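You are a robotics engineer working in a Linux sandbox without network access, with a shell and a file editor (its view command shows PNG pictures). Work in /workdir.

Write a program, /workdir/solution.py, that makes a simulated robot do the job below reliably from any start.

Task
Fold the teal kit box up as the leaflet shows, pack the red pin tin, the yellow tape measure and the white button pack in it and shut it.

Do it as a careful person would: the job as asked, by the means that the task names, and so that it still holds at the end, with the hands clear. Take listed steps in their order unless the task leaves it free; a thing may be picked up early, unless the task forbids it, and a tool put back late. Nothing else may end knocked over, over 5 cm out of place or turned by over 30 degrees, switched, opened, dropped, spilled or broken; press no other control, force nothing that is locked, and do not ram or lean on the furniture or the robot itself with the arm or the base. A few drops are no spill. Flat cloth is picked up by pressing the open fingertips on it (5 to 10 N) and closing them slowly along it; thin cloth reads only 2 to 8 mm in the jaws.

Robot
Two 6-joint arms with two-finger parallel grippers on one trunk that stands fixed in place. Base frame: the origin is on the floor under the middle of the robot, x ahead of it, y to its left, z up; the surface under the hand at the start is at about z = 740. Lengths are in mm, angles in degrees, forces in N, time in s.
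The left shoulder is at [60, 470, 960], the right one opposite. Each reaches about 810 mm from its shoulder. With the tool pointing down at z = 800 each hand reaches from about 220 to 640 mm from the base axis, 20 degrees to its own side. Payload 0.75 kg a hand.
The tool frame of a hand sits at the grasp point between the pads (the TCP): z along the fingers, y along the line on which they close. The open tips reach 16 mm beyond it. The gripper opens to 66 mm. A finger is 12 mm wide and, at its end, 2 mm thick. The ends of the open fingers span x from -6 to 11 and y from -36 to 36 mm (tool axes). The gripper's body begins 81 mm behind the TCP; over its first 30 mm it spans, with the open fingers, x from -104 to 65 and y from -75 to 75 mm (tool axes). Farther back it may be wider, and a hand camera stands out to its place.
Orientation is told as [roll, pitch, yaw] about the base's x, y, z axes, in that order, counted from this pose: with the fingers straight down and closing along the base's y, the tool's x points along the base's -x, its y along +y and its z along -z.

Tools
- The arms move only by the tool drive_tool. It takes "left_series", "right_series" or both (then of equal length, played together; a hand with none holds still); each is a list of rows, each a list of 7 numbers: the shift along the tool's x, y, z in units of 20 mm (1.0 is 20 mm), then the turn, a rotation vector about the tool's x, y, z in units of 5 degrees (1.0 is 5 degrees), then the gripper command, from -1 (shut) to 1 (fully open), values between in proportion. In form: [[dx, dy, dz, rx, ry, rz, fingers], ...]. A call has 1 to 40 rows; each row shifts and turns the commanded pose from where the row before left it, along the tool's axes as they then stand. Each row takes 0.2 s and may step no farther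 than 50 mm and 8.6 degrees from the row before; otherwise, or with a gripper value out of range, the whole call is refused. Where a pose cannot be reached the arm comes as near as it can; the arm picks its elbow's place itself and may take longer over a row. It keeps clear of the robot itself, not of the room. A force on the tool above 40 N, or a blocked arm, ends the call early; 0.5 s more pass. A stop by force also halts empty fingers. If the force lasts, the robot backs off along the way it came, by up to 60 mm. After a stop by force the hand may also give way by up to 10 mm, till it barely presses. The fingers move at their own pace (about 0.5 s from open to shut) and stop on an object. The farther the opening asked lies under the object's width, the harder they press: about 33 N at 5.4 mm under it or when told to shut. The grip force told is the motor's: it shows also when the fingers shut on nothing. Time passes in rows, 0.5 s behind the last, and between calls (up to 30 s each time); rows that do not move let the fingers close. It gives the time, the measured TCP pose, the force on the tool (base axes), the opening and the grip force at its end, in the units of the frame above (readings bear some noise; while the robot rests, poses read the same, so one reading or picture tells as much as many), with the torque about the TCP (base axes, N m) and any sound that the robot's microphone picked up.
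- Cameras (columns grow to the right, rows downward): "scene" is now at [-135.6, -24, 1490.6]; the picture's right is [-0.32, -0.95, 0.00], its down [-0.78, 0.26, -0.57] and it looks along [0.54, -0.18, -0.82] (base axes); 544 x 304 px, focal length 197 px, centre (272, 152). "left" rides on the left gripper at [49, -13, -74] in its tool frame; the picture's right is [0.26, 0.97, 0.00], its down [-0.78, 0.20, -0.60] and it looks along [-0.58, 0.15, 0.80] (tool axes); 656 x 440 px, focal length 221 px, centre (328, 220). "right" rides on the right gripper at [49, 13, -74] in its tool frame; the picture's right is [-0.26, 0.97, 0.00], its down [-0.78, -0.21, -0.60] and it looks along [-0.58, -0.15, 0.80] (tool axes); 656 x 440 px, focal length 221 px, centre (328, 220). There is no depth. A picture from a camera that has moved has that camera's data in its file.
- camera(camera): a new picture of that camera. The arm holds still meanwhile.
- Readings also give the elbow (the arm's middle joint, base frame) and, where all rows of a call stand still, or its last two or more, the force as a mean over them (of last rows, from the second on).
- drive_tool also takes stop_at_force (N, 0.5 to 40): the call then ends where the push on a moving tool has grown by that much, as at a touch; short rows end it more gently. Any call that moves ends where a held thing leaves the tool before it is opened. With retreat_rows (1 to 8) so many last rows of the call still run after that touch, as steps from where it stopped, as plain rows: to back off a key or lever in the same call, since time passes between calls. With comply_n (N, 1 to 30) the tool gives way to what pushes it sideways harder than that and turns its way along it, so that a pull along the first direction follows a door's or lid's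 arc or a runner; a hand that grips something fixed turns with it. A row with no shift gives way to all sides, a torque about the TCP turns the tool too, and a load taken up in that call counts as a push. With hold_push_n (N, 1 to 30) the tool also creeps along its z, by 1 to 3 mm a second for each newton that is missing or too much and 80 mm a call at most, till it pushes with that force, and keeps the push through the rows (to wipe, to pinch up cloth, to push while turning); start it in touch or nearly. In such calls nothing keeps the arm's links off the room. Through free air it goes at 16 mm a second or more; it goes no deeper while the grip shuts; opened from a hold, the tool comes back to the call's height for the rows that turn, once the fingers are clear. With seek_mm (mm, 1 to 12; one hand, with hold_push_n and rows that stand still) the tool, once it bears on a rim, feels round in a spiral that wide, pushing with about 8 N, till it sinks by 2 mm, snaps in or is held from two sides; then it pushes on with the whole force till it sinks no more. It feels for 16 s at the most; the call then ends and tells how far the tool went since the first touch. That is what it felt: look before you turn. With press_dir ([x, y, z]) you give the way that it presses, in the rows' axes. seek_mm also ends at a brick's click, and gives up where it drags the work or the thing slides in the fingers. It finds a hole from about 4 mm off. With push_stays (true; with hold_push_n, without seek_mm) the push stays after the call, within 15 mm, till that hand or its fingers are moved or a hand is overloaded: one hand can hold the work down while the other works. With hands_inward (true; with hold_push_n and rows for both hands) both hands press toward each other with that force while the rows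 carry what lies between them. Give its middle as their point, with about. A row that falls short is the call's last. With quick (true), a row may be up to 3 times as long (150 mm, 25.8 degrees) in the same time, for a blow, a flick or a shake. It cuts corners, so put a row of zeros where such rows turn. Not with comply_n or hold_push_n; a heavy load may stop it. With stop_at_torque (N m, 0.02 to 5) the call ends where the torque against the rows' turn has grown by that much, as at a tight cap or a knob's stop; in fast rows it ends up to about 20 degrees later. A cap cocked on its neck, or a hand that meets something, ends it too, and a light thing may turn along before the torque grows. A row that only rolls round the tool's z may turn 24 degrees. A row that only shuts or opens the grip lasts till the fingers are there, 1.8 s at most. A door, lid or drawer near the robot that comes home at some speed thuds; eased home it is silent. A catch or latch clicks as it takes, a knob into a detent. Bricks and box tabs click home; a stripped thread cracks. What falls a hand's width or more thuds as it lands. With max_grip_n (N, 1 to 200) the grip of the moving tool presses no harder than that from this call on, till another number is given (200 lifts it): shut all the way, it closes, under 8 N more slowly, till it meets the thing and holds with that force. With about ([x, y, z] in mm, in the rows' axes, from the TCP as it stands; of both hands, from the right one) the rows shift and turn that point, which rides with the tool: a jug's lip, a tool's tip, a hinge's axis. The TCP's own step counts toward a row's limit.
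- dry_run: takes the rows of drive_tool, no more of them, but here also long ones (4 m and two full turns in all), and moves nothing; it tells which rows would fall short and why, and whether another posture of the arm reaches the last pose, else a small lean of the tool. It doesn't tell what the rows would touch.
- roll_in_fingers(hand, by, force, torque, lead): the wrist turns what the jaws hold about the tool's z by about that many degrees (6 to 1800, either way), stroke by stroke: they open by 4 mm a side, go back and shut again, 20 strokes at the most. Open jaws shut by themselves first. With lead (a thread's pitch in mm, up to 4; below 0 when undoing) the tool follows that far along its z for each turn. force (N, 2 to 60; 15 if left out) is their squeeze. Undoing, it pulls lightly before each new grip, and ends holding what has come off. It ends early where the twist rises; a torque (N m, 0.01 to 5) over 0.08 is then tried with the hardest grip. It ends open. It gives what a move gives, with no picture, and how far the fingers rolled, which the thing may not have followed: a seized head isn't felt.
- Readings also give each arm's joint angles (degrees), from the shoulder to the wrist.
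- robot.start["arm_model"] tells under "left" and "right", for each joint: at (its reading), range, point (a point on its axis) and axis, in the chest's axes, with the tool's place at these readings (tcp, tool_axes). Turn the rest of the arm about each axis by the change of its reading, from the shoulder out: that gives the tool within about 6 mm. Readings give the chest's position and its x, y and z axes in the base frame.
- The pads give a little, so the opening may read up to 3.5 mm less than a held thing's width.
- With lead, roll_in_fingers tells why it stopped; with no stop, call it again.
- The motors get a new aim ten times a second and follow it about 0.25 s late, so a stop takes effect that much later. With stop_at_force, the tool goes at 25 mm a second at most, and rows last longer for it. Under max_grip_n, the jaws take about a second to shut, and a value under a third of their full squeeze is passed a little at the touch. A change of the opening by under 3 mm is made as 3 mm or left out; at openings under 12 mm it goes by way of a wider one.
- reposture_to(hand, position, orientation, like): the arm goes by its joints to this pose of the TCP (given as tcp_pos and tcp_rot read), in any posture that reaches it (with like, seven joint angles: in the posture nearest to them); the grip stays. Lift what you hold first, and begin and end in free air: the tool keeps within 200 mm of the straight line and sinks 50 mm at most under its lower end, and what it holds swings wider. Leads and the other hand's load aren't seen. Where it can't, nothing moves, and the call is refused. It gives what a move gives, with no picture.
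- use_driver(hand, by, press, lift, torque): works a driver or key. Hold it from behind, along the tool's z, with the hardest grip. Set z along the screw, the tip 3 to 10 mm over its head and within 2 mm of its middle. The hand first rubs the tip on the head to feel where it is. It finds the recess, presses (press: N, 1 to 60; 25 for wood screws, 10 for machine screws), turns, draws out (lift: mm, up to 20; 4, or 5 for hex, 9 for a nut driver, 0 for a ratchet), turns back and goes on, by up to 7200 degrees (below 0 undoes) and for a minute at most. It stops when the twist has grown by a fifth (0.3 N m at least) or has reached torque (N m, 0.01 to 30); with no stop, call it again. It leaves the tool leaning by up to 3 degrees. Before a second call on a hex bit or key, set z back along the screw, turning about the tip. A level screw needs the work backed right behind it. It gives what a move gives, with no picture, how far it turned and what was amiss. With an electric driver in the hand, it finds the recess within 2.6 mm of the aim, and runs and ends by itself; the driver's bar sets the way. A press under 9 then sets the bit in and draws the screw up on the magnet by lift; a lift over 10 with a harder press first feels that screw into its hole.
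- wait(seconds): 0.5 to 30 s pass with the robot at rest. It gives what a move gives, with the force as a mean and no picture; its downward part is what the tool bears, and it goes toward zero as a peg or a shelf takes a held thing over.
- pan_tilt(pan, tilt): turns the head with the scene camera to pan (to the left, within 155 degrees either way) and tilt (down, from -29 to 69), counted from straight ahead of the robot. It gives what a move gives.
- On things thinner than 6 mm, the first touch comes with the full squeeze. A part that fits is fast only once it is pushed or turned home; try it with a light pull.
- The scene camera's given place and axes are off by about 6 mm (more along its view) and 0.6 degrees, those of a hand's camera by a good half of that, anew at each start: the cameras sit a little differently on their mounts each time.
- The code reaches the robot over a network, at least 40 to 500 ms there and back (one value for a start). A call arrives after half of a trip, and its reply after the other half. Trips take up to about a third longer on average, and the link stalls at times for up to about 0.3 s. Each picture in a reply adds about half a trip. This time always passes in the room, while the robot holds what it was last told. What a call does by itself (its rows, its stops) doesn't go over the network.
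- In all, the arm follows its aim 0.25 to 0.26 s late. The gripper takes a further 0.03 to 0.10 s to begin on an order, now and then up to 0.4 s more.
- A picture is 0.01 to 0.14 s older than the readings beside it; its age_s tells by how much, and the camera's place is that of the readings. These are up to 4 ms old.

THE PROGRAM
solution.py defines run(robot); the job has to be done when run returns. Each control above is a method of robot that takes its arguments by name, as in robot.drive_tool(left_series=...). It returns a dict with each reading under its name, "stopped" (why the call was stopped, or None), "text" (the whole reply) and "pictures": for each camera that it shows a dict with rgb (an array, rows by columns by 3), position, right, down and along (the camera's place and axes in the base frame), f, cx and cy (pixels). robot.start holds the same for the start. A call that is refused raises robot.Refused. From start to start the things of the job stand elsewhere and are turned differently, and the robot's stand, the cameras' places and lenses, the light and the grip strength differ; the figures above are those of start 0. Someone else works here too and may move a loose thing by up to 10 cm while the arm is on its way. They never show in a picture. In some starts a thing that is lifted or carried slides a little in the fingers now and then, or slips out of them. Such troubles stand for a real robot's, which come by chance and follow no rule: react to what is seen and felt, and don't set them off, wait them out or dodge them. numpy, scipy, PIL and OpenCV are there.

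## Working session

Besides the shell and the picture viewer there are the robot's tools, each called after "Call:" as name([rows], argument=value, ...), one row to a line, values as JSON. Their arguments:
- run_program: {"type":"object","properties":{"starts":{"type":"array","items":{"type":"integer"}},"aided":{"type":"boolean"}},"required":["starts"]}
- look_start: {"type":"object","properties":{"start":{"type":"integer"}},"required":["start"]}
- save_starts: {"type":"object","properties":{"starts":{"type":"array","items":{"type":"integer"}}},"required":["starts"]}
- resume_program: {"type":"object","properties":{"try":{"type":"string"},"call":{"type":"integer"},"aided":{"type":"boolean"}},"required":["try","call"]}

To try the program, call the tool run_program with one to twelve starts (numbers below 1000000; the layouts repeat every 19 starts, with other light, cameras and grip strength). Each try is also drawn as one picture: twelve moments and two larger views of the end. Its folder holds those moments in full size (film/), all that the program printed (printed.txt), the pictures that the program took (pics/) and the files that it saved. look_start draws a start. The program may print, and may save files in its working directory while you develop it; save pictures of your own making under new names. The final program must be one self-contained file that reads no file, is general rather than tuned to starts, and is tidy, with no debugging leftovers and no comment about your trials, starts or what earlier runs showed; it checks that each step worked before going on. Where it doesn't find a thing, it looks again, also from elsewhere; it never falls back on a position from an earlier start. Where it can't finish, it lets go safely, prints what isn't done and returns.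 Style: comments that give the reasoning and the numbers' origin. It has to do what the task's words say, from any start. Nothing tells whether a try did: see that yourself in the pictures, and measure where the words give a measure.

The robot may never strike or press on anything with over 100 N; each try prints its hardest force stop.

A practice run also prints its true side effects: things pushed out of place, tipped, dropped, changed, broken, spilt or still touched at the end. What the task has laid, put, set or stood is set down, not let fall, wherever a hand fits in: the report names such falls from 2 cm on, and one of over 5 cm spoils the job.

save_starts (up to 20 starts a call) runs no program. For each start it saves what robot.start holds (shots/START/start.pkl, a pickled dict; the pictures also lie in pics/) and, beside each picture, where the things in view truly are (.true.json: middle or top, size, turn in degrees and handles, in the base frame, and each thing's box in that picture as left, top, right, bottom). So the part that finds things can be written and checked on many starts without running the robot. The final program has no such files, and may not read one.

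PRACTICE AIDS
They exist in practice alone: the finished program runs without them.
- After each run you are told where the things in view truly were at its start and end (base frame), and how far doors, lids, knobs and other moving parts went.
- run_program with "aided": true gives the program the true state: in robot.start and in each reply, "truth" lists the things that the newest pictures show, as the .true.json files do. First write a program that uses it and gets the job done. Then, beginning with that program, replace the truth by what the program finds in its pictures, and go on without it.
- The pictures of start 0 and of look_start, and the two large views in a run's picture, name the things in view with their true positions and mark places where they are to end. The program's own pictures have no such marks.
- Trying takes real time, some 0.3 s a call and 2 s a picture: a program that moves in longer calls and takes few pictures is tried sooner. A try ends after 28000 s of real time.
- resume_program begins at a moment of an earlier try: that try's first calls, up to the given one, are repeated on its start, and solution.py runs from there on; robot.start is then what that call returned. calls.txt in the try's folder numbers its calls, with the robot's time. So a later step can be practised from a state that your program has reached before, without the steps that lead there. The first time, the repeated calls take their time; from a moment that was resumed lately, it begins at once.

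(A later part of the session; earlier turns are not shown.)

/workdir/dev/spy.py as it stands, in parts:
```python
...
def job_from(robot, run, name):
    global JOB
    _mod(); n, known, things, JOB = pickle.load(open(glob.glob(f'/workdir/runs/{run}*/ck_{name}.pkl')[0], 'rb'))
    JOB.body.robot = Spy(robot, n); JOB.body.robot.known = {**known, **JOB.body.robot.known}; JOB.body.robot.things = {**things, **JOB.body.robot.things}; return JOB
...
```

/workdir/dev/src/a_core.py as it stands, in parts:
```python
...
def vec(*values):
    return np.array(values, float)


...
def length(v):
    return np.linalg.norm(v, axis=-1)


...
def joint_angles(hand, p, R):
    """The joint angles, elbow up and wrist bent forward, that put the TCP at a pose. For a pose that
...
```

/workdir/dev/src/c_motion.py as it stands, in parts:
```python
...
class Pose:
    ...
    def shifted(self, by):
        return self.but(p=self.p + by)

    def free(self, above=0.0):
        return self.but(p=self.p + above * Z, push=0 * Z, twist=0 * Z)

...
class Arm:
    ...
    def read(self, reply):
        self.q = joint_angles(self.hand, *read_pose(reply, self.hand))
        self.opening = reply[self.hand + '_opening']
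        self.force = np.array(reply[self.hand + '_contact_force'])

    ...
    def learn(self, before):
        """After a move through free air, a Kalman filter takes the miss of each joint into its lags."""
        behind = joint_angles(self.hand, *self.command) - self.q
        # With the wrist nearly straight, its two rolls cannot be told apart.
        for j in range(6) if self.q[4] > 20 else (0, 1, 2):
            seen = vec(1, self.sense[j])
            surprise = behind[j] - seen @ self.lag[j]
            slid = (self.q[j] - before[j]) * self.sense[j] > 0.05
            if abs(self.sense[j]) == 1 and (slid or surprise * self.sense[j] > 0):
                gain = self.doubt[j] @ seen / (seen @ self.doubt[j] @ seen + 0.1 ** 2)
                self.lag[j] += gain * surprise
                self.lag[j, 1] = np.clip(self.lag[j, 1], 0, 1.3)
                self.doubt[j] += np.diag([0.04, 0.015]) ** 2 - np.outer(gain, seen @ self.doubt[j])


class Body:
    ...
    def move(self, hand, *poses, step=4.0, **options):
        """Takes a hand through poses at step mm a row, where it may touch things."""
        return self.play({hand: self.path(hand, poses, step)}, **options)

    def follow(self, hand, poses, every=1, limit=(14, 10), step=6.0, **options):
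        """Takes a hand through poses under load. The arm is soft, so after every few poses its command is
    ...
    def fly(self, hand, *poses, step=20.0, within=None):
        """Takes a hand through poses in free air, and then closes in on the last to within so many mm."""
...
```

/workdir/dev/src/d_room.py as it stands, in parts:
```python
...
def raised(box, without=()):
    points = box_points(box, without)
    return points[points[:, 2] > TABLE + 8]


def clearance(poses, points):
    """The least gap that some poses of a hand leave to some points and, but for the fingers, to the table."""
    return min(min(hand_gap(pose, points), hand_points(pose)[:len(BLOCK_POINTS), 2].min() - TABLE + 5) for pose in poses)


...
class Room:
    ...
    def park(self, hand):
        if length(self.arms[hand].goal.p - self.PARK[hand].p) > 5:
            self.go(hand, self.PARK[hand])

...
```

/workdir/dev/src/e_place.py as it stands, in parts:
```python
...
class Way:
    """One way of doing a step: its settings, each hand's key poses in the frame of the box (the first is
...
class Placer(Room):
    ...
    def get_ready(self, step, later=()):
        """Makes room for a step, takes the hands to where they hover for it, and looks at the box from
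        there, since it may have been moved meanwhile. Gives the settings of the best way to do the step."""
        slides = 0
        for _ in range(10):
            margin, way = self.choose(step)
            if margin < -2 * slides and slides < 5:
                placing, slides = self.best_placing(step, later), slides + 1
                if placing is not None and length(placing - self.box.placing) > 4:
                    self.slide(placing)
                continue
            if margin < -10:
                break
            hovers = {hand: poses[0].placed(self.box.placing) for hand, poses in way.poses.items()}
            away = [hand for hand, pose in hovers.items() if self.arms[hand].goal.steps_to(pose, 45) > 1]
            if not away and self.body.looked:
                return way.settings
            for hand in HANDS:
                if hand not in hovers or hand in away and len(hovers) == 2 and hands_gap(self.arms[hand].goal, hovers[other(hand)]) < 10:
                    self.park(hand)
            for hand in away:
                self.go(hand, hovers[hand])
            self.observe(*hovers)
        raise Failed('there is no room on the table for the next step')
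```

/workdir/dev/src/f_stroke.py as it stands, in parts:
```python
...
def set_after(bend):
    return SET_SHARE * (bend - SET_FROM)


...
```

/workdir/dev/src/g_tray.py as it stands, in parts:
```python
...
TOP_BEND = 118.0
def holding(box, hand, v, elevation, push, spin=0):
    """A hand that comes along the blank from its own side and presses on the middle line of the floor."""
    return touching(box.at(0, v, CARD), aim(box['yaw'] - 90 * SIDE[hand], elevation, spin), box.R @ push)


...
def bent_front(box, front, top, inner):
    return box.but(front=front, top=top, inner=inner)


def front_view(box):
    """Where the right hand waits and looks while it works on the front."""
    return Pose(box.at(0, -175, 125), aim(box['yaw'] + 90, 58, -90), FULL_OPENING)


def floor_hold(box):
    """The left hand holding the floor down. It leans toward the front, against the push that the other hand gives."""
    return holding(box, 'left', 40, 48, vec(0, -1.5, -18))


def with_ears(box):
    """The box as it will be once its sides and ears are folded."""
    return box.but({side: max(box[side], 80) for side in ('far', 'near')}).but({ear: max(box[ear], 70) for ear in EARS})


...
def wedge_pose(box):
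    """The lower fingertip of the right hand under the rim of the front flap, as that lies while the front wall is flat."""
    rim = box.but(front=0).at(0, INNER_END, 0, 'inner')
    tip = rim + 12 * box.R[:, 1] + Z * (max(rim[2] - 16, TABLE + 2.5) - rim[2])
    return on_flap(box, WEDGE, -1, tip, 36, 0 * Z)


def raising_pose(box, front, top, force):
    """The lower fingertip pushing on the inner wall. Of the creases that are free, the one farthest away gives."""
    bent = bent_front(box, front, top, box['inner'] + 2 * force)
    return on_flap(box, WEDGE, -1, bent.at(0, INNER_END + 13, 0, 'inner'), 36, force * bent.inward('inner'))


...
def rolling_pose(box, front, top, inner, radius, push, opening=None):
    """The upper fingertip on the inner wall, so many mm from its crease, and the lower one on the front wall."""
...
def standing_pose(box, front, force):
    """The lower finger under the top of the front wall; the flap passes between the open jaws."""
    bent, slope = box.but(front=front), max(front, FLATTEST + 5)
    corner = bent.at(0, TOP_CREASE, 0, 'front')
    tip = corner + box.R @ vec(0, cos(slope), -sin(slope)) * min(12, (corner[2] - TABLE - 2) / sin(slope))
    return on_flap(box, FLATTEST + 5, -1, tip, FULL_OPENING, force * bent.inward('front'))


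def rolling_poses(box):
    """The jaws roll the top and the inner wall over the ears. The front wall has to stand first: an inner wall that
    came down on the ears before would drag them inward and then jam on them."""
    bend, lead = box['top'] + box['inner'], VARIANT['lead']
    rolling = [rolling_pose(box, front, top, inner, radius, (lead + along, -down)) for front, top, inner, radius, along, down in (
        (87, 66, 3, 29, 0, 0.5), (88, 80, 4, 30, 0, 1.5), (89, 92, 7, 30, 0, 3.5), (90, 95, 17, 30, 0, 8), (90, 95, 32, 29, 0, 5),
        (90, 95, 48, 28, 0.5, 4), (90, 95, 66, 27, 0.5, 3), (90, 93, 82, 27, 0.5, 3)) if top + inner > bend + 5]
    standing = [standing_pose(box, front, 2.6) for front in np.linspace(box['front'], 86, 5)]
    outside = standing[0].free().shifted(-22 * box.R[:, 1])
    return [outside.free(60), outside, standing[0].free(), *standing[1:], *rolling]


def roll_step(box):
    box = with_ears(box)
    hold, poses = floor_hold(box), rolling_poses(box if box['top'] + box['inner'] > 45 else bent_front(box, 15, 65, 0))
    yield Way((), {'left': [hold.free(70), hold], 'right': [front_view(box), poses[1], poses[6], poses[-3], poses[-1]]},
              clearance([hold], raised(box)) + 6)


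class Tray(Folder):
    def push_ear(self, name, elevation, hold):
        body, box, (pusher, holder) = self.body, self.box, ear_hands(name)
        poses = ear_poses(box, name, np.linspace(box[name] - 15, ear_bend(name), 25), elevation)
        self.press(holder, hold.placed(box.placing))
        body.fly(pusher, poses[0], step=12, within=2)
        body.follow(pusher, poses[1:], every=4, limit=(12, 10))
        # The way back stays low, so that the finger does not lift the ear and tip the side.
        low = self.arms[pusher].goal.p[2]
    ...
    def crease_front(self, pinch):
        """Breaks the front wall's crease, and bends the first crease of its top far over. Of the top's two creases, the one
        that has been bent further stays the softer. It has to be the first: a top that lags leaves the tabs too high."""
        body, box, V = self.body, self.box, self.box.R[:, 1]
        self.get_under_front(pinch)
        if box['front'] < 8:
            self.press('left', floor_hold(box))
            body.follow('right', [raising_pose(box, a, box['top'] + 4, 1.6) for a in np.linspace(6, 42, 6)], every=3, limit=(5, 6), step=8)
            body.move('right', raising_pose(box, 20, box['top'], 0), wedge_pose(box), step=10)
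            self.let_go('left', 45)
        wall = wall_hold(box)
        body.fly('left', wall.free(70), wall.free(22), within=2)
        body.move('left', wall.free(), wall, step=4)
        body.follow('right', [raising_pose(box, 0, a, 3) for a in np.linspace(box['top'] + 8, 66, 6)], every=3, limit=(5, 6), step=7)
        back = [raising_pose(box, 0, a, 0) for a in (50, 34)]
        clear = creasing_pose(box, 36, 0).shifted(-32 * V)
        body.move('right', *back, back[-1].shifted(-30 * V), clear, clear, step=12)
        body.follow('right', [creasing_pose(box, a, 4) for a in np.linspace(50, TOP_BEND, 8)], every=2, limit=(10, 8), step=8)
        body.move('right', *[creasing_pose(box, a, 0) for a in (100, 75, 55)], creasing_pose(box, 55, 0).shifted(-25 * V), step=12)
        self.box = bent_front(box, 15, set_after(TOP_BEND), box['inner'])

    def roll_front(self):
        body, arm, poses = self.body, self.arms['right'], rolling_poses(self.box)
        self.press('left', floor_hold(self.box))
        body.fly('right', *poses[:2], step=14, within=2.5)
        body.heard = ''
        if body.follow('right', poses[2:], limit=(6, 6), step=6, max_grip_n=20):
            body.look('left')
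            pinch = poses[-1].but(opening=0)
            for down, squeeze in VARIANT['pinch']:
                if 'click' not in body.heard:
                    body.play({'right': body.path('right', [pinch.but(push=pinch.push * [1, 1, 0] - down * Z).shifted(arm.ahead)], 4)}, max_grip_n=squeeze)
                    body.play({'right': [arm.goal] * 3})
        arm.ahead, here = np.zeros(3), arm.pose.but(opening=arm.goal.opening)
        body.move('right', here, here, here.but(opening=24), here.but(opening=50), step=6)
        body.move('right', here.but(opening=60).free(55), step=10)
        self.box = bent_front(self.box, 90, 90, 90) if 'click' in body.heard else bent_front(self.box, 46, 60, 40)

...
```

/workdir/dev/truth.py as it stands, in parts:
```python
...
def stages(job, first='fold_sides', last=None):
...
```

```bash
cd /workdir/dev; ./lg 048 170
```

```text
/workdir/runs/048_start130
 margin crease_step 5.4
 294 go l [97 10 99] e[3. 9.7 0.3] F[-7 6 0] o28 g0 | x=393 y=126 yaw=1 z=742 N=78.6 Nf=87.8 Nb=76.6 Ff=83.5 F=78.7 Fb=73.8
 295 go r [-2 -176 125] e[-1.6 -1.2 0.2] F[5 6 -2] o66 g0 | 
 -> 298 x=393 y=126 yaw=1 N=78.6 Nf=87.8 Nb=76.6 Ff=83.5 F=78.7 Fb=73.8
 margin crease_step 5.4
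>crease_front
 299 get_under_front r [1 -183 14] e[1. 0.3 -0.3] F[-5 -6 5] o36 g0 | 
 300 get_under_front l [93 1 29] e[-1.2 1. -0.1] F[1 0 1] o28 g0 | 
 301 get_under_front l [93 -2 29] e[-0.6 -2.4 -0.5] F[-5 4 2] o2 g28 | x=397 yaw=0 F=90.4
 302 get_under_front l [92 1 65] e[-1.8 0.8 -5.5] F[0 -1 -5] o2 g14 | y=129 z=763 tilt=10 F=79.4
 303 get_under_front r [5 -162 14] e[5.4 -4.4 -0.4] F[-4 -7 5] o36 g0 | z=764 tilt=11
 304 get_under_front r [-5 -151 15] e[-5.2 6. 0.6] F[3 2 -2] o36 g0 | x=398
 305 get_under_front r [-4 -156 14] e[-4.5 1.5 -0.2] F[4 4 -4] o36 g0 | 
 306 get_under_front r [0 -158 14] e[-0.3 -0.5 -0.3] F[-5 -3 3] o36 g0 | 
 307 get_under_front l [93 2 74] e[-1.4 2. -5.] F[1 -1 -4] o28 g0 | x=397 z=743 tilt=1 fr=2.3 F=87.1
 308 go l [2 34 16] e[2.2 -2.7 -0.] F[-4 1 4] o0 g26 | 
 309 go l [1 36 14] e[1.2 -0.2 -2.4] F[4 -3 -5] o0 g25 | 
 310 go l [0 36 17] e[0.2 -0.4 0.9] F[3 -2 -6] o0 g26 | y=130
 311 press l [2 35 7] e[1.7 -1.2 0.8] F[-2 2 24] o0 g26 | x=398 y=129 z=741 tilt=0 in=1.1 to=1.4 fr=3.7
 312 crease_front r [-1 -148 49] e[-0.6 0.9 0.2] F[2 1 -7] o36 g1 | in=6.1 to=7.2 fr=18.4
 313 crease_front r [-1 -131 76] e[-0.7 -0.9 -2.3] F[1 -1 -6] o36 g0 | fr=35
 314 crease_front r [-1 -157 14] e[0.3 0.8 0.8] F[-1 1 6] o36 g0 | in=1.4 to=1.3 fr=13.7
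 315 let_go l [4 34 53] e[1.8 -0.8 1.1] F[4 -2 -5] o0 g26 | x=399 y=128 z=742
 316 crease_front l [3 -105 28] e[3.3 -0.1 0.1] F[-4 5 3] o0 g26 | 
 317 crease_front l [0 -105 25] e[-0.3 0.6 -2.8] F[5 -4 -5] o0 g26 | 
 318 crease_front l [-1 -104 25] e[-0.8 1.4 -2.7] F[1 0 -5] o0 g26 | 
 319 crease_front l [0 -106 28] e[-0.4 -0.4 -0.4] F[0 -1 -2] o0 g26 | 
 320 crease_front l [0 -106 7] e[-0.2 -0.7 0.5] F[-3 1 24] o0 g25 | z=743 tilt=1 in=5.1 to=6 fr=0.7 ba=-1.1
 321 crease_front r [0 -148 38] e[-0.3 1.2 0.7] F[0 -2 -7] o37 g2 | z=742 in=13.4 to=24.9
 322 crease_front r [0 -131 53] e[-0.5 -2.2 0.1] F[-5 -8 0] o37 g1 | to=52
 323 crease_front r [-37 -186 23] e[0.8 2.1 4.1] F[1 1 6] o0 g26 | in=1.4 to=23.4
 324 crease_front r [-32 -139 37] e[3.5 4.1 5.4] F[-4 -8 2] o0 g25 | in=11.3 to=62.2
 325 crease_front r [-34 -132 34] e[1.7 -0.6 -1.1] F[-3 -9 4] o0 g25 | to=71.2
 326 crease_front r [-39 -122 30] e[-3.4 -1.3 -4.3] F[-4 -9 4] o0 g26 | to=91.2
 327 crease_front r [-38 -113 28] e[-1.5 -3.2 -2.3] F[-3 -8 5] o0 g26 | in=10.1 to=108.9
 328 crease_front r [-35 -172 29] e[1.9 2.5 3.] F[5 4 -4] o0 g26 | in=1.4 to=54.1
 329 lock_front r [-1 -174 124] e[-0.7 0.9 -1.3] F[0 0 -4] o66 g0 | 
 330 let_go l [-1 -105 77] e[-0.7 0.7 0.] F[2 -4 -5] o0 g26 | tilt=0 fr=6.7 ba=-0
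 -> 333 x=399 y=128 in=1.4 N=78.6 to=54 Nf=87.6 fr=6.7 Nb=76.5 Ff=83.5 F=87 Fb=73.8
 margin roll_step -25.0
>best_placing
<best_placing [378. 80. 15.] cpu 0.7
 334 go l [1 197 78] e[-0.1 1.6 3.8] F[6 -1 -3] o0 g26 | 
 335 go r [-48 -19 70] e[-4. -2.5 -5.] F[-5 -10 1] o0 g26 | 
 -> 338 x=399 y=128 in=1.4 N=78.6 to=54 Nf=87.6 fr=6.7 Nb=76.5 Ff=83.5 F=87 Fb=73.8
 339 slide l [4 193 14] e[3. -2. 0.3] F[1 0 3] o0 g26 | 
 340 slide l [1 196 13] e[-0.6 0.8 -0.7] F[4 0 -3] o0 g26 | 
 341 slide r [-38 -17 14] e[5.9 -0.7 -0.7] F[1 2 2] o0 g26 | 
 342 slide r [-44 -16 14] e[-0.7 -0.1 -1.2] F[6 12 -4] o0 g25 | 
 343 slide l [1 195 5] e[-0.5 -0.1 1.] F[0 1 14] o0 g26 r [-42 -14 5] e[1.6 1.7 -0.2] F[1 3 11] o0 g25 | z=741
 344 slide l [-70 141 5] e[-1. -0.3 1.2] F[5 2 1] o0 g25 r [-56 -78 5] e[1.2 -3.1 -0.1] F[1 6 7] o0 g25 | x=382 y=80 yaw=11
 345 slide l [-71 141 4] e[-2.4 -0.4 0.7] F[-5 7 20] o0 g26 r [-55 -78 4] e[2.7 -6.1 -0.6] F[-7 -11 19] o0 g26 | y=79
 346 slide l [-71 141 4] e[-3.7 -0.5 0.7] F[-5 7 20] o0 g26 r [-55 -77 4] e[4.3 -9.1 -0.6] F[-7 -12 20] o0 g25 | 
 347 slide l [-71 141 4] e[-5.1 -0.6 0.6] F[-6 7 21] o0 g25 r [-55 -78 4] e[5.9 -12.2 -0.6] F[-9 -19 22] o0 g26 | 
 348 slide l [-72 143 79] e[-1. 2. 4.7] F[0 1 -4] o0 g26 r [-52 -79 78] e[3. -1.3 4.1] F[4 7 -3] o0 g26 | z=742
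 -> 351 x=382 y=79 yaw=11 in=1.3 N=78.6 to=53.7 Nf=87.5 fr=7.4 Nb=76.4 Ff=83.4 F=86.9 Fb=73.8
 margin roll_step -2.4
>best_placing
<best_placing [378. 80. 15.] cpu 0.7
 352 go l [0 197 76] e[-1.1 1.3 1.9] F[-4 3 1] o0 g25 | 
 353 go r [-41 -17 78] e[2.7 -1.6 4.8] F[-5 -7 1] o0 g26 | 
 -> 356 x=382 y=79 yaw=11 in=1.3 N=78.6 to=53.7 Nf=87.5 fr=7.4 Nb=76.4 Ff=83.4 F=86.9 Fb=73.7
 357 slide l [4 194 16] e[2.7 -1.3 2.5] F[0 -1 2] o0 g26 | 
 358 slide l [1 196 14] e[0.2 0.6 0.4] F[0 0 3] o0 g26 | 
 359 slide r [-45 -14 13] e[-1.5 2. -0.3] F[0 1 2] o0 g25 | 
 360 slide r [-43 -16 13] e[0.3 -0.3 -1.] F[4 4 -3] o0 g26 | 
 361 slide l [1 195 5] e[-0.4 -0.8 0.9] F[-1 2 15] o0 g26 r [-43 -15 3] e[0. 0.6 -0.2] F[-4 -4 15] o0 g26 | y=80 z=741
 362 slide l [-17 197 5] e[-1.5 0.2 1.1] F[7 -1 4] o0 g26 r [-46 -17 4] e[-2.4 0.5 0.] F[-1 1 7] o0 g26 | x=379 y=79 yaw=13
 363 slide l [-19 200 75] e[-2.2 2.6 0.1] F[0 1 -3] o0 g26 r [-45 -18 77] e[1.3 -1.5 3.5] F[3 2 -3] o0 g25 | x=378 z=742
 -> 366 x=378 y=79 yaw=13 in=1.3 N=78.6 to=53.7 Nf=87.5 fr=7.4 Nb=76.4 Ff=83.4 F=86.9 Fb=73.7
 margin roll_step -2.4
 367 go r [-141 -388 243] e[-5.8 0.8 3.] F[4 0 1] o66 g0 | 
 368 go l [-1 37 76] e[-1.2 0.4 -0.4] F[-1 3 3] o0 g26 | 
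 369 go r [-6 -175 108] e[-5.7 0.3 -16.5] F[-6 -3 0] o66 g0 | 
 -> 372 x=378 y=79 yaw=13 in=1.3 N=78.6 to=53.7 Nf=87.5 fr=7.4 Nb=76.4 Ff=83.4 F=86.9 Fb=73.7
 margin roll_step -2.4
>roll_front
 373 go l [-1 37 17] e[-1.2 0.5 1.3] F[-3 1 4] o0 g26 | 
 374 press l [-1 36 7] e[-1.5 -0.3 0.7] F[-1 4 20] o0 g26 | y=78 z=741
 375 roll_front r [0 -83 78] e[0.3 40.3 50.5] F[-6 7 30] o62 g0 | x=379 in=9.8 to=109.2 fr=-0.1
 ! 376 ['stopped in row 2 (right hand): the force on the tool passed its limit at 44 N (the readings are from after the stop); the commanded pose is now the measured one'
 376 roll_front r [0 -80 79] e[0. 0. 0.] F[0 1 2] o65 g0 | y=77 z=742 to=111.6
 377 roll_front r [-3 -96 31] e[-3.3 5. 2.7] F[-12 -4 31] o63 g0 | x=388 y=30 yaw=10 z=741 in=25 to=154.3 Nf=91 fr=7.9 Ff=116.1
 378 roll_front r [-3 -95 31] e[-3.1 -2.4 -10.9] F[-5 -1 11] o64 g0 | 
 379 roll_front r [-3 -94 31] e[-3.4 -10.2 -23.7] F[0 1 -3] o65 g0 | 
 380 roll_front r [-3 -78 37] e[-2.9 -4.8 -26.] F[-6 -3 3] o66 g0 | N=76 F=85
 381 roll_front r [-5 -66 33] e[-5. -5.1 -33.7] F[-6 -4 3] o66 g0 | in=23.9 N=74.6
 382 roll_front r [-4 -72 20] e[-3.8 -8.7 -33.5] F[-6 -4 5] o44 g0 | N=73.3
 383 roll_front r [-1 -69 15] e[-1.4 -8.2 -33.9] F[-6 -4 2] o44 g0 | 
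 384 roll_front r [0 -70 8] e[0.1 -10.4 -35.5] F[-7 -6 3] o39 g0 | N=71.9
 385 roll_front r [1 -71 4] e[1.1 -11.4 -35.9] F[-8 -8 10] o36 g0 | 
 386 roll_front r [1 -69 4] e[0.7 -7.4 -31.3] F[-10 -8 8] o33 g0 | 
 387 roll_front r [1 -67 4] e[0.7 -2.3 -26.5] F[10 10 1] o26 g1 | 
 388 roll_front r [-1 -69 4] e[-1.1 -0. -23.] F[10 11 2] o20 g1 | x=387 y=27
 389 roll_front r [-2 -70 4] e[-2.2 2.3 -21.9] F[9 11 3] o12 g1 | y=23
 391 roll_front r [3 -76 4] e[2.7 -3.8 -21.3] F[-8 -7 2] o0 g26 | y=22
 392 roll_front r [3 -75 7] e[3.3 -3.1 -18.4] F[-10 -8 2] o0 g25 | 
 393 roll_front r [3 -76 3] e[2.7 -4.4 -22.2] F[1 1 6] o0 g26 | 
 394 roll_front r [3 -76 3] e[2.7 -4.4 -22.2] F[1 1 7] o0 g26 | 
 395 roll_front r [3 -77 3] e[2.8 -4.5 -22.3] F[-6 -3 17] o0 g26 | 
 396 roll_front r [3 -77 3] e[2.8 -4.6 -22.3] F[-5 -3 17] o0 g26 | 
 397 roll_front r [15 -86 5] e[12.7 -9.4 2.1] F[-6 -5 32] o48 g0 | x=395 y=38 yaw=9
 398 roll_front r [9 -95 23] e[5.9 -18. -35.2] F[1 1 -4] o60 g0 | y=39
 399 lock_front r [-2 -195 91] e[-2. -20.3 -34.1] F[8 3 -3] o66 g0 | 
 400 let_go l [7 27 106] e[8.3 -7.9 28.1] F[1 -4 -4] o0 g25 | 
 -> 403 x=395 y=39 yaw=9 in=23.3 N=71.2 to=154.8 Nf=91 fr=8.2 Nb=76 Ff=115.8 F=84.1 Fb=73.4
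 margin roll_step -2.4
>best_placing
<best_placing [390. 80. 15.] cpu 1.0
 404 go l [12 194 94] e[10.4 -1.8 20.] F[0 0 -4] o0 g26 | 
 405 go r [-44 -16 68] e[-0.5 -0.2 -5.2] F[-6 -7 1] o0 g24 | 
 -> 408 x=395 y=39 yaw=9 in=23.3 N=71.2 to=154.8 Nf=91 fr=8.2 Nb=76 Ff=115.8 F=84.1 Fb=73.4
 409 slide l [6 195 16] e[5.2 -0.5 2.3] F[0 1 2] o0 g25 | 
 410 slide l [3 196 14] e[2.1 0.6 0.6] F[1 0 1] o0 g26 | 
 411 slide l [2 196 14] e[0.8 0.4 0.5] F[0 2 2] o0 g26 | 
 412 slide r [-42 -18 8] e[1.5 -2.6 -6.2] F[-1 0 2] o0 g24 | 
 413 slide r [-44 -19 11] e[-1. -3.2 -3.] F[4 5 -3] o0 g24 | 
 414 slide r [-44 -16 12] e[-0.1 -0.5 -1.5] F[2 2 -4] o0 g24 | 
 415 slide l [1 195 5] e[0.2 -0.2 0.8] F[1 1 18] o0 g26 r [-44 -16 4] e[-0.1 0.1 -0.1] F[-3 -4 16] o0 g24 | 
 416 slide l [-16 234 5] e[1.1 -2.3 1.] F[4 -5 9] o0 g26 r [-36 22 4] e[2.2 0.7 0.] F[-6 -13 12] o0 g24 | y=76 yaw=14
 417 slide l [-18 236 5] e[-0.1 -2.5 1.] F[4 -6 7] o0 g26 r [-39 23 4] e[1.2 3. 0.4] F[8 7 3] o0 g24 | x=392 y=78
 418 slide l [-20 238 74] e[-1.9 2.5 -0.8] F[1 1 -3] o0 g26 r [-39 27 74] e[-0.6 3.6 0.2] F[1 1 -5] o0 g24 | x=393 y=80
 -> 421 x=393 y=80 yaw=14 in=23.2 N=71.2 to=154.8 Nf=91 fr=8.2 Nb=76 Ff=115.8 F=84.1 Fb=73.4
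 margin roll_step 11.0
 422 go r [-154 -383 246] e[2.2 0.5 5.6] F[6 2 1] o66 g0 | 
 423 go l [-3 35 78] e[-2.7 -1.3 1.6] F[-1 4 2] o0 g25 | 
 424 go r [4 -173 123] e[3.5 2.4 -2.] F[-6 -3 0] o66 g0 | 
 -> 427 x=393 y=80 yaw=14 in=23.2 N=71.2 to=154.8 Nf=91 fr=8.2 Nb=76 Ff=115.8 F=84.1 Fb=73.4
 margin roll_step 11.0
>roll_front
 428 go l [-2 33 18] e[-1.7 -3.4 1.7] F[-3 3 3] o0 g26 | 
 429 go l [-3 34 17] e[-3.2 -2.4 0.9] F[1 -3 -2] o0 g25 | 
 430 go l [0 35 16] e[-0.2 -1.1 -0.2] F[2 -3 -4] o0 g26 | 
 431 press l [-2 35 7] e[-1.8 -1.8 0.7] F[-2 3 23] o0 g26 | y=79
 432 roll_front r [-5 -121 29] e[-4.6 1.5 0.6] F[-7 -4 6] o66 g0 | 
 433 roll_front r [-1 -120 29] e[-1.1 1.9 0.5] F[-6 -3 7] o66 g0 | 
 434 roll_front r [9 -111 29] e[9.3 -11.2 0.6] F[-7 -9 9] o66 g0 | 
 435 roll_front r [2 -93 40] e[1.9 0.1 -2.2] F[8 -1 -8] o66 g0 | N=69.5 Nf=100 fr=23.9 Ff=127.6
 436 roll_front r [2 -90 47] e[2.2 -5.8 -8.1] F[4 -3 -12] o66 g0 | z=742 Nf=104.7 fr=31 Ff=132.2
 437 roll_front r [3 -87 52] e[2.6 -13.8 -10.8] F[1 -8 -10] o66 g0 | z=743 tilt=1 in=32 N=67.1 to=145.1 Nf=108.6 fr=36 ba=1.1 Ff=133.6
 438 roll_front r [7 -73 61] e[7. -12.1 -5.5] F[-10 -14 1] o66 g0 | x=396 y=81 yaw=16 z=741 tilt=0 in=72.4 N=64.5 to=105.1 Nf=128.5 fr=63.6 ba=0.1 Ff=141.1
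 440 roll_front r [5 -73 56] e[5.3 -12.9 -10.3] F[10 -4 -8] o33 g4 | z=743 tilt=1 in=90.9 to=86.5 Nf=134.4 fr=77.6 ba=1.5 Ff=144 F=83.1
 441 roll_front r [4 -73 57] e[4.1 -12.2 -9.6] F[1 -8 -4] o14 g2 | x=395 z=741 tilt=0 in=106.8 to=70.3 Nf=138.5 fr=89.5 ba=0.1 Ff=146.5
 442 roll_front r [-17 -51 58] e[-16.7 9.8 -8.5] F[-2 0 1] o0 g13 | in=75.6 to=102.8 Nf=111.3 fr=36.7 Ff=116 F=80.9
 443 roll_front r [-13 -55 58] e[-13. 5.4 -8.4] F[-2 -1 1] o0 g13 | 
 444 roll_front r [-18 -64 41] e[-17.8 -3.5 -25.2] F[1 0 2] o0 g13 | Ff=115
 445 roll_front r [-18 -64 41] e[-18.1 -3.8 -25.7] F[0 1 2] o0 g13 | 
 446 roll_front r [-23 -65 30] e[-5.2 -0.2 -11.1] F[0 2 0] o50 g0 | in=72.9 N=66.9 to=109.9 Nf=87.9 fr=14.6 Ff=88.8
 447 roll_front r [-18 -64 94] e[-0.1 0.6 -2.1] F[2 2 -4] o60 g0 | fr=26.7 Ff=100
 448 lock_front r [-1 -175 123] e[-0.9 0.4 -2.] F[5 1 -2] o66 g0 | 
 449 let_go l [0 37 75] e[-0.2 1.2 -1.8] F[1 -2 -5] o0 g26 | x=396 y=80
 -> 452 x=396 y=80 yaw=16 in=72 N=66.9 to=109.8 Nf=87.8 fr=26.7 Nb=76 Ff=100.1 F=80.9 Fb=73.4
Traceback (most recent call last):
 File "solution.py", line 1928, in stages
 getattr(job, name)(); save(job, name)
 ~~~~~~~~~~~~~~~~~~^^
 File "solution.py", line 1537, in lock_front
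 raise Failed('the front wall does not lock')
solmod.Failed: the front wall does not lock

failed in lock_front Failed('the front wall does not lock')
x=396 y=80 yaw=16 in=72 N=66.9 to=109.8 Nf=87.8 fr=26.7 Nb=76 Ff=100.1 F=80.9 Fb=73.4
```

```bash
cd /workdir/dev; cp src/g_tray.py old/g_tray_048.py; python3 - <<'EOF'
s=open('src/g_tray.py').read()
old=s[s.index("def rolling_poses(box):"):s.index("class Tray(Folder):")]
new='''def rolling_poses(box):
    """The jaws roll the top and the inner wall over the ears. The front wall has to stand first: an inner wall that
    came down on the ears before would drag them inward and then jam on them. The upper tip works near the wall's
    rim, since the tabs rub hard on the floor before they reach their slots."""
    bend, lead = box['top'] + box['inner'], VARIANT['lead']
    rolling = [rolling_pose(box, front, top, inner, 38, (lead + along, -down)) for front, top, inner, along, down in (
        (87, 66, 3, 0, 0.5), (88, 80, 4, 0, 1.5), (89, 92, 7, 0, 3), (90, 95, 17, 0, 6.5), (90, 95, 32, 0, 4),
        (90, 95, 48, 0.5, 3), (90, 95, 64, 0.5, 1.5), (90, 90, 80, 0.5, 0)) if top + inner > bend + 5 or inner > 60]
    standing = [standing_pose(box, front, 2.6) for front in np.linspace(box['front'], 86, 5)]
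    return [standing[0].free().shifted(-75 * standing[0].R[:, 2]), standing[0].free(), *standing[1:], *rolling]


def roll_step(box):
    box = with_ears(box)
    hold, poses = floor_hold(box), rolling_poses(box if box['top'] + box['inner'] > 45 else bent_front(box, 10, 55, 0))
    yield Way((), {'left': [hold.free(70), hold], 'right': [front_view(box), poses[1], poses[5], poses[-3], poses[-1]]},
              clearance([hold], raised(box)) + 6)


'''
s=s.replace(old,new)
s=s.replace("return holding(box, 'left', 40, 48, vec(0, -1.5, -18))","return holding(box, 'left', 52, 48, vec(0, -1.5, -18))")
s=s.replace("np.linspace(6, 42, 6)], every=3","np.linspace(8, 56, 6)], every=3")
s=s.replace("""        body.fly('right', *poses[:2], step=14, within=2.5)
        body.heard = ''
        if body.follow('right', poses[2:], limit=(6, 6), step=6, max_grip_n=20):""","""        body.fly('right', poses[0], step=16, within=2.5)
        body.fly('right', poses[1].shifted(-14 * poses[1].R[:, 2]), step=10, within=2)
        body.heard = ''
        if body.follow('right', poses[1:], limit=(6, 6), step=6, max_grip_n=20):""")
s=s.replace("self.box = bent_front(box, 15, set_after(TOP_BEND), box['inner'])","self.box = bent_front(box, 10, 55, box['inner'])")
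s=s.replace("body.move('right', raising_pose(box, 20, box['top'], 0), wedge_pose(box), step=10)","body.move('right', raising_pose(box, 35, box['top'], 0), raising_pose(box, 15, box['top'], 0), wedge_pose(box), step=14)")
open('src/g_tray.py','w').write(s)
s=open('src/c_motion.py').read()
s=s.replace("""        behind = joint_angles(self.hand, *self.command) - self.q
        # With the wrist""","""        behind = joint_angles(self.hand, *self.command) - self.q
        # More force than the joints' friction can account for means that the air was not free.
        if length(self.force) > 19:
            return
        # With the wrist""")
s=s.replace("self.lag[j] += gain * surprise","self.lag[j] += gain * np.clip(surprise, -1.5, 1.5)")
open('src/c_motion.py','w').write(s)
s=open('src/e_place.py').read()
s=s.replace("if margin < -2 * slides and slides < 5:","if margin < -min(4 * slides, 9) and slides < 5:")
open('src/e_place.py','w').write(s)
EOF
cat > variant.py <<'EOF'
VARIANT = dict(side=(170, 200, 20), lead=2, pinch=((0, 20), (0, 200), (8, 200), (16, 200)), tries=1, tuck=(88, 84, 165), limit=1250, G=16)
EOF
cat > r.py <<'EOF'
def run(robot):
    if robot.start['t'] > 100:
        VARIANT.update(limit=robot.start['t'] + 800, tries=1)
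        job = job_from(robot, '043_start130', 'fold_ears'); job.pack_all = lambda: job.park('left')
        return stages(job, 'lock_front', 'shut')
EOF
./build.sh spy.py truth.py variant.py r.py; sed -i 's/^    for p in rolling_poses.*/    for p in rolling_poses(bent_front(b, 10, 55, 0)): print(p.finger(-Z-Y) - TABLE*Z, p.finger(Z+Y) - TABLE*Z, round(hand_points(p)[:32, 2].min() - TABLE), round(hands_gap(floor_hold(b), p)), round(p.opening))/' /tmp/st2.py;  python3 /tmp/st2.py 16; grep margin /tmp/off/log16.txt; python3 stub.py 16
```

```text
gap 9.787291012965422 [[196, 151, 141], [44, 12, 10], [97, 50, 71]]
gap 9.787291012965422 [[196, 151, 141], [44, 12, 10], [97, 49, 27]]
gap 9.787291012965422 [[196, 151, 141], [44, 12, 10], [134, 79, 96]]
gap 9.787291012965422 [[196, 151, 141], [44, 12, 10], [134, 78, 67]]
14.75200373157939 34.25509526641736
[  -0.  -177.5   48.2] [  -0.  -136.8  100.2] 75 169 66
[   0.  -118.3    2. ] [ -0.  -77.7  54. ] 29 112 66
[   0.  -112.5   17.6] [ -0.  -71.9  69.6] 44 113 66
[   0.  -103.8   29.5] [ -0.  -63.2  81.5] 56 111 66
[  0.  -93.2  36.9] [ -0.  -52.6  88.9] 63 98 66
[  0.  -80.8  40.4] [ -0.  -40.1  92.4] 67 86 66
[  0.  -79.9  37.3] [  0.  -39.2  72.3] 80 85 54
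[  0.  -79.3  37.4] [  0.  -34.4  60.6] 101 60 51
[  0.  -78.7  37.4] [  0.  -33.   48.6] 114 31 47
[  0.  -78.   37.5] [  0.  -34.1  39.1] 118 10 44
[  0.  -78.   30.3] [  0.  -38.7  30.3] 111 8 39
[  0.  -78.   22.5] [  0.  -45.9  22.5] 103 11 32
[  0. -78.  17.] [  0. -55.  17.] 98 16 23
[  0.  -78.   15.4] [  0.  -61.9  15.4] 96 20 16
[('slide', [402, 140, 10]), ('slide', [348, 80, 20])] 173.7000000000001
  margin crease_step -2.5
  margin crease_step 9.8
  margin crease_step 9.8
  margin roll_step -25.0
  margin roll_step 11.5
  margin roll_step 11.5
done
x=385 y=117 yaw=-4
16 foot 536 calls 372 t 840 pics 82 cpu 16 [385. 117.  -4.] [[402, 140, 10], [348, 80, 20], [396, 80, 5], [372, 60, 0]]
```

Call:
resume_program(try="043_start130", call=293, aided=true)

```text
start 130: the program ran to its end; ended at 783 s after 132 calls; force stops 0; side effects: none; picture: runs/049_start130/film.png
truly, at the start (base frame, mm): teal kit box middle [385.0, 117.0, 741.0], turned -4.0 degrees; red pin tin middle [295.0, -157.0, 759.0], turned -118.0 degrees; teal kit box inside top [385.0, 119.0, 743.0], turned -4.0 degrees; yellow tape measure middle [372.0, -203.0, 758.0], turned -141.0 degrees; white button pack middle [449.0, -249.0, 759.0], turned -125.0 degrees; notions board middle [372.0, -203.0, 744.0], turned -121.0 degrees; teal kit box inner wall middle [373.0, -42.0, 741.0], turned to -0.0 degrees (shut 90.0, open 0.0); teal kit box left side middle [270.0, 126.0, 741.0], turned to 0.0 degrees (shut 90.0, open 0.0); teal kit box wall top middle [375.0, -14.0, 741.0], turned to -0.0 degrees (shut 90.0, open 0.0); teal kit box left front ear middle [263.0, 24.0, 741.0], turned to -0.0 degrees (shut 90.0, open 0.0); teal kit box front wall middle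 [377.0, 15.0, 741.0], turned to -0.0 degrees (shut 90.0, open 0.0); teal kit box left back ear middle [278.0, 227.0, 741.0], turned to 0.0 degrees (shut 90.0, open 0.0); teal kit box back wall middle [393.0, 219.0, 741.0], turned to -0.0 degrees (shut 90.0, open 0.0); teal kit box right front ear middle [491.0, 6.0, 741.0], turned to -0.0 degrees (shut 90.0, open 0.0); teal kit box right side middle [499.0, 108.0, 741.0], turned to 0.0 degrees (shut 90.0, open 0.0); teal kit box left lid wing middle [296.0, 327.0, 741.0], turned to 0.0 degrees (shut 90.0, open 0.0)
truly, at the end (base frame, mm): teal kit box middle [365.0, 78.0, 742.0], turned 12.0 degrees; red pin tin middle [295.0, -157.0, 759.0], turned -118.0 degrees; teal kit box inside top [365.0, 80.0, 743.0], turned 12.0 degrees; yellow tape measure middle [372.0, -204.0, 758.0], turned -141.0 degrees; white button pack middle [449.0, -249.0, 759.0], turned -125.0 degrees; teal kit box right back ear middle [413.0, 171.0, 770.0], turned to 73.8 degrees (shut 90.0, open 0.0); teal kit box left back ear middle [287.0, 144.0, 770.0], turned to 76.3 degrees (shut 90.0, open 0.0); teal kit box wall top middle [387.0, -26.0, 785.0], turned to 55.1 degrees (shut 90.0, open 0.0); teal kit box back wall middle [345.0, 179.0, 742.0], turned to -0.0 degrees (shut 90.0, open 0.0); teal kit box right side middle [456.0, 97.0, 767.0], turned to 82.8 degrees (shut 90.0, open 0.0); teal kit box inner wall middle [382.0, -4.0, 801.0], turned to 43.5 degrees (shut 90.0, open 0.0); teal kit box left side middle [276.0, 60.0, 767.0], turned to 84.2 degrees (shut 90.0, open 0.0); teal kit box front wall middle [384.0, -12.0, 762.0], turned to 52.2 degrees (shut 90.0, open 0.0); teal kit box right front ear middle [443.0, 16.0,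 770.0], turned to 83.6 degrees (shut 90.0, open 0.0); teal kit box left front ear middle [319.0, -7.0, 770.0], turned to 87.8 degrees (shut 90.0, open 0.0); notions board middle [372.0, -203.0, 744.0], turned -121.0 degrees
truly, parts that move: teal kit box inner wall turns from 90 (shut) to 0 (open) degrees: -0 at the start, -0 to 75.1 on the way, 43.5 at the end; teal kit box left side turns from 90 (shut) to 0 (open) degrees: 0 at the start, 0 to 91.6 on the way, 84.2 at the end; teal kit box wall top turns from 90 (shut) to 0 (open) degrees: -0 at the start, -0 to 109.7 on the way, 55.1 at the end; teal kit box left front ear turns from 90 (shut) to 0 (open) degrees: -0 at the start, -0 to 107.7 on the way, 87.8 at the end; teal kit box front wall turns from 90 (shut) to 0 (open) degrees: -0 at the start, -0 to 91 on the way, 52.2 at the end; teal kit box left back ear turns from 90 (shut) to 0 (open) degrees: 0 at the start, 0 to 76.6 on the way, 76.3 at the end; teal kit box back wall turns from 90 (shut) to 0 (open) degrees: -0 at the start, -0.9 to 0.9 on the way, -0 at the end; teal kit box right front ear turns from 90 (shut) to 0 (open) degrees: -0 at the start, -0 to 99 on the way, 83.6 at the end
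failed in lock_front Failed('the front wall does not lock')
x=365 y=78 yaw=12 in=43.5 N=84.2 to=55.1 Nf=87.8 fr=52.2 Nb=76.3 Ff=83.6 F=82.8 Fb=73.8
```

```bash
cd /workdir/dev; ./lg 049 170 | awk '/>roll_front/{f=1} f || /^ ->|crease_front r/' | head -150
```

```text
 -> 298 x=393 y=126 yaw=1 N=78.6 Nf=87.8 Nb=76.6 Ff=83.5 F=78.7 Fb=73.8
 310 crease_front r [-4 -141 59] e[-4.3 3.2 -0.3] F[0 -1 -6] o36 g1 | in=6.4 to=7.5 fr=24.9
 311 crease_front r [-3 -111 91] e[-3.4 1.1 -1.4] F[-5 -8 2] o36 g1 | fr=51.5 F=86
 312 crease_front r [-5 -156 14] e[-0.9 -1.1 0.5] F[-3 -5 8] o36 g0 | in=1 to=0.7 fr=17.4
 319 crease_front r [0 -147 36] e[-0.4 1.7 -0.9] F[-1 -1 -8] o37 g1 | in=13.3 to=22.8
 320 crease_front r [-1 -130 55] e[-0.9 -0.3 2.5] F[-6 -8 1] o37 g1 | to=54.4
 321 crease_front r [-40 -185 22] e[0.5 0.3 2.3] F[4 2 4] o0 g26 | in=1.4 to=24.5
 322 crease_front r [-33 -141 38] e[3.2 1.7 6.5] F[-3 -8 2] o0 g26 | y=130 in=10.5 to=58.2
 323 crease_front r [-34 -134 31] e[1.9 -2.6 -3.6] F[-3 -8 4] o0 g26 | to=65.3
 324 crease_front r [-39 -122 31] e[-2.5 -1.2 -3.7] F[-5 -8 3] o0 g26 | to=88.5
 325 crease_front r [-36 -110 29] e[-0.4 -0.5 -1.5] F[-2 -7 5] o0 g26 | to=109.7
 326 crease_front r [-40 -170 28] e[-1. 2.4 1.5] F[5 3 -5] o0 g26 | in=1.4 to=54
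 -> 331 x=397 y=129 in=1.4 N=78.6 to=54 Nf=87.6 fr=8.4 Nb=76.5 Ff=83.6 F=85.9 Fb=73.8
 -> 336 x=397 y=129 in=1.4 N=78.6 to=54 Nf=87.6 fr=8.4 Nb=76.5 Ff=83.6 F=85.9 Fb=73.8
 -> 350 x=365 y=83 yaw=11 in=1.3 N=78.6 to=53.7 Nf=87.5 fr=9.5 Nb=76.4 Ff=83.4 F=85.9 Fb=73.8
 -> 356 x=365 y=83 yaw=11 in=1.3 N=78.6 to=53.7 Nf=87.5 fr=9.5 Nb=76.4 Ff=83.4 F=85.9 Fb=73.7
>roll_front
 357 go l [2 44 19] e[2.4 -4.1 3.4] F[-1 3 3] o0 g25 | 
 358 go l [-1 50 15] e[-0.7 1.1 -0.9] F[2 -1 0] o0 g26 | 
 359 press l [0 49 7] e[0.1 0.3 0.9] F[-1 3 23] o0 g26 | y=82 z=741
 360 roll_front r [-5 -156 72] e[-4.9 2.1 -2.4] F[-1 0 3] o66 g0 | 
 361 roll_front r [-1 -158 74] e[-0.9 0. -0.2] F[5 2 -4] o66 g0 | y=81
 362 roll_front r [2 -111 37] e[1.6 -1.2 0.2] F[-4 -3 3] o66 g0 | 
 363 roll_front r [0 -100 28] e[0.4 -1. 0.4] F[-4 -4 5] o66 g0 | 
 364 roll_front r [2 -92 44] e[2.1 0.7 0.2] F[0 -2 -6] o66 g0 | fr=28.7
 365 roll_front r [2 -86 52] e[2.2 -2.1 -3.4] F[2 -1 -9] o66 g0 | z=742 fr=41.2
 366 roll_front r [2 -76 60] e[2.1 -3.5 -3.] F[3 -3 -8] o66 g1 | fr=60.4 Ff=85.1
 367 roll_front r [0 -61 67] e[0. -0.2 0.4] F[-4 -7 0] o66 g2 | z=741 to=52.1 Nf=96 fr=87.6 Ff=90.4 F=84.4
 368 roll_front r [-1 -59 58] e[-0.7 1. 3.6] F[-6 -8 4] o53 g2 | N=80.1 to=58.7 Nf=103.1 fr=91 Ff=97.6
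 369 roll_front r [-1 -57 51] e[-0.9 0.2 2.] F[-6 -7 4] o50 g1 | in=8.1 N=84 to=70.9 Nf=107 F=85.9
 370 roll_front r [-1 -56 43] e[-0.9 -0.2 -0.] F[-8 -12 6] o47 g2 | in=13.3 N=90.6 to=84.7 F=89.1
 371 roll_front r [0 -56 42] e[-0.3 -0.3 4.] F[-8 -12 15] o44 g6 | in=25.7 N=91.6 to=80.9 Nf=105.9 Ff=99
 372 roll_front r [0 -56 42] e[0.1 2. 11.3] F[-12 -16 21] o44 g13 | in=29.5 to=79.7 Nf=104.7
 373 roll_front r [0 -58 41] e[0.4 3.8 18.5] F[-5 -10 22] o40 g17 | in=32.9 Nf=103.5
 374 roll_front r [1 -61 39] e[1. 5.8 21.7] F[-6 -9 20] o35 g16 | in=44.3 to=75 Nf=101.4 Ff=97.9
 375 roll_front r [2 -69 24] e[2.5 1.2 8.2] F[5 2 4] o20 g19 | in=60.8 N=90.4 to=97 Nf=90.6 fr=89.9 Ff=90.3 F=90.4
 377 roll_front r [3 -69 23] e[2.6 1. 8.1] F[1 -5 7] o20 g18 | Nf=89.6
 378 roll_front r [3 -69 23] e[2.6 0.8 8.1] F[-3 -8 12] o20 g17 | 
 379 roll_front r [3 -69 23] e[2.8 0.5 8.] F[0 -4 13] o19 g32 | in=62.1
 380 roll_front r [3 -70 23] e[2.8 0.4 7.9] F[0 -4 13] o19 g32 | 
 381 roll_front r [3 -70 23] e[2.8 0.3 7.9] F[6 0 21] o19 g32 | 
 382 roll_front r [3 -70 23] e[2.8 0.1 7.9] F[6 1 20] o19 g31 | fr=88.8
 383 roll_front r [3 -70 23] e[2.9 0.1 7.8] F[9 3 30] o19 g31 | in=63.4
 384 roll_front r [3 -70 23] e[2.9 -0. 7.8] F[1 -5 29] o19 g31 | to=96
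 385 roll_front r [4 -67 27] e[1.5 2.8 3.8] F[3 4 -2] o50 g0 | x=366 in=49.2 N=89.4 to=84.6 fr=86.7 F=89.4
 386 roll_front r [3 -74 75] e[-0.1 -3.7 -3.3] F[1 1 -4] o58 g0 | in=36.5 N=84.3 to=55.1 Nf=86.9 fr=52.2 Ff=85.1 F=87
 387 lock_front r [0 -177 126] e[0.1 -1.6 0.5] F[7 5 -2] o65 g0 | 
 388 let_go l [1 50 76] e[0.6 1.5 -1.1] F[2 -3 -4] o0 g26 | x=367 z=742
 -> 391 x=367 y=81 yaw=11 in=36.4 N=84.2 to=55 Nf=86.9 fr=52.1 Nb=76.4 Ff=85 F=87 Fb=73.7
 margin roll_step 11.5
>roll_front
 392 go l [-1 51 16] e[-1. 2.3 -0.3] F[-3 2 5] o0 g26 | 
 393 go l [-1 48 16] e[-0.5 -0.6 -0.1] F[-1 2 2] o0 g26 | 
 394 press l [1 47 7] e[1.3 -1.3 0.8] F[-3 5 21] o0 g26 | y=80 z=741
 395 roll_front r [-1 -138 103] e[-1. 2.7 -0.2] F[-1 0 3] o65 g0 | 
 396 roll_front r [0 -140 102] e[-0.4 0.9 -1.3] F[0 1 -3] o65 g0 | 
 397 roll_front r [0 -93 67] e[-0. -0.4 0.6] F[-4 -4 4] o65 g0 | y=79
 398 roll_front r [1 -84 58] e[1.2 -2.2 0.9] F[-5 -4 2] o65 g0 | 
 399 roll_front r [0 -74 63] e[0.5 2.6 1.8] F[-3 -5 0] o65 g0 | fr=67.2 Ff=86.6 F=86
 400 roll_front r [0 -71 64] e[0.2 0.5 0.5] F[-4 -5 2] o65 g0 | fr=72.5
 401 roll_front r [0 -67 66] e[-0.2 -0.4 0.8] F[-5 -6 2] o65 g1 | Nf=88 fr=79.8 Ff=88.3
 402 roll_front r [0 -62 67] e[-0.5 -1.5 0.3] F[-5 -7 2] o65 g1 | Nf=89.6 fr=86.4
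 403 roll_front r [-2 -57 38] e[-2.1 -1. -5.2] F[-6 -7 3] o47 g0 | in=45.4 N=85.8 to=65.1 Nf=93.1 fr=89 Ff=92.5
 404 roll_front r [-4 -58 28] e[-3.7 -2.4 -9.9] F[-8 -10 3] o44 g0 | in=50.8 N=87.8 to=77.7 Nf=90.8 Ff=90.7 F=87.9
 405 roll_front r [-4 -59 28] e[-3.5 -1.1 -2.6] F[-12 -15 2] o39 g2 | in=52 to=80.4 Nf=93.3 fr=90.6 Ff=93.3
 ! 406 ['stopped in row 2 (right hand): the held thing left the tool; the commanded pose is now the measured one']
 407 roll_front r [3 -58 26] e[-2.2 0.5 -2.6] F[11 9 1] o32 g2 | x=368 y=84 yaw=12 z=742 tilt=1 in=53.3 N=89.1 to=88.6 Nf=90 fr=89.2 Ff=89.7 F=89.1
 408 roll_front r [-2 -60 23] e[-2.2 6.6 5.8] F[10 10 0] o22 g2 | x=364 y=88 yaw=11 tilt=0 in=62.8 to=94.6
 409 roll_front r [-3 -62 22] e[-3.2 7.8 7.1] F[3 4 0] o19 g19 | x=362 y=86 z=741 in=67.8 to=93.2
 411 roll_front r [-3 -63 22] e[-2.7 6.7 7.1] F[-10 -8 6] o19 g18 | x=363 y=85 yaw=12
 412 roll_front r [-3 -63 23] e[-2.5 6.9 7.1] F[-8 -9 7] o19 g18 | yaw=11
 413 roll_front r [-2 -63 22] e[-2.4 6.7 7.] F[4 3 10] o18 g33 | in=70.1 to=91.6
 414 roll_front r [-2 -63 22] e[-2.4 6.7 7.] F[3 4 11] o18 g33 | 
 415 roll_front r [-2 -63 22] e[-2.4 6.6 7.] F[-5 -4 17] o18 g33 | in=71.5 to=90.6
 416 roll_front r [-2 -63 22] e[-2.3 6.5 6.9] F[3 4 18] o18 g33 | in=72.8
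 417 roll_front r [-2 -64 22] e[-2. 6.3 7.] F[-1 0 26] o18 g32 | in=74.4 to=88.6
 418 roll_front r [-2 -64 22] e[-2. 6.2 7.] F[2 2 26] o17 g32 | 
 419 roll_front r [0 -62 27] e[2.3 1.5 4.3] F[9 9 -1] o50 g0 | x=365 y=82 yaw=12 in=56.2 to=77.1 fr=85.7
 420 roll_front r [1 -63 82] e[3.3 0.8 4.9] F[9 7 -2] o61 g0 | y=79 z=742 in=43.5 N=84.3 to=55.1 fr=52.3 F=87.1
 421 lock_front r [2 -180 127] e[1.7 -4.5 2.3] F[7 3 -2] o65 g0 | 
 422 let_go l [14 43 101] e[11.6 -4.1 23.8] F[0 -1 -5] o0 g26 | y=78 F=82.8
 -> 425 x=365 y=78 yaw=12 in=43.5 N=84.2 to=55.1 Nf=87.8 fr=52.2 Nb=76.3 Ff=83.6 F=82.8 Fb=73.8
Traceback (most recent call last):
 File "solution.py", line 1932, in stages
 getattr(job, name)(); save(job, name)
 ~~~~~~~~~~~~~~~~~~^^
 File "solution.py", line 1541, in lock_front
 raise Failed('the front wall does not lock')
solmod.Failed: the front wall does not lock

failed in lock_front Failed('the front wall does not lock')
x=365 y=78 yaw=12 in=43.5 N=84.2 to=55.1 Nf=87.8 fr=52.2 Nb=76.3 Ff=83.6 F=82.8 Fb=73.8
```

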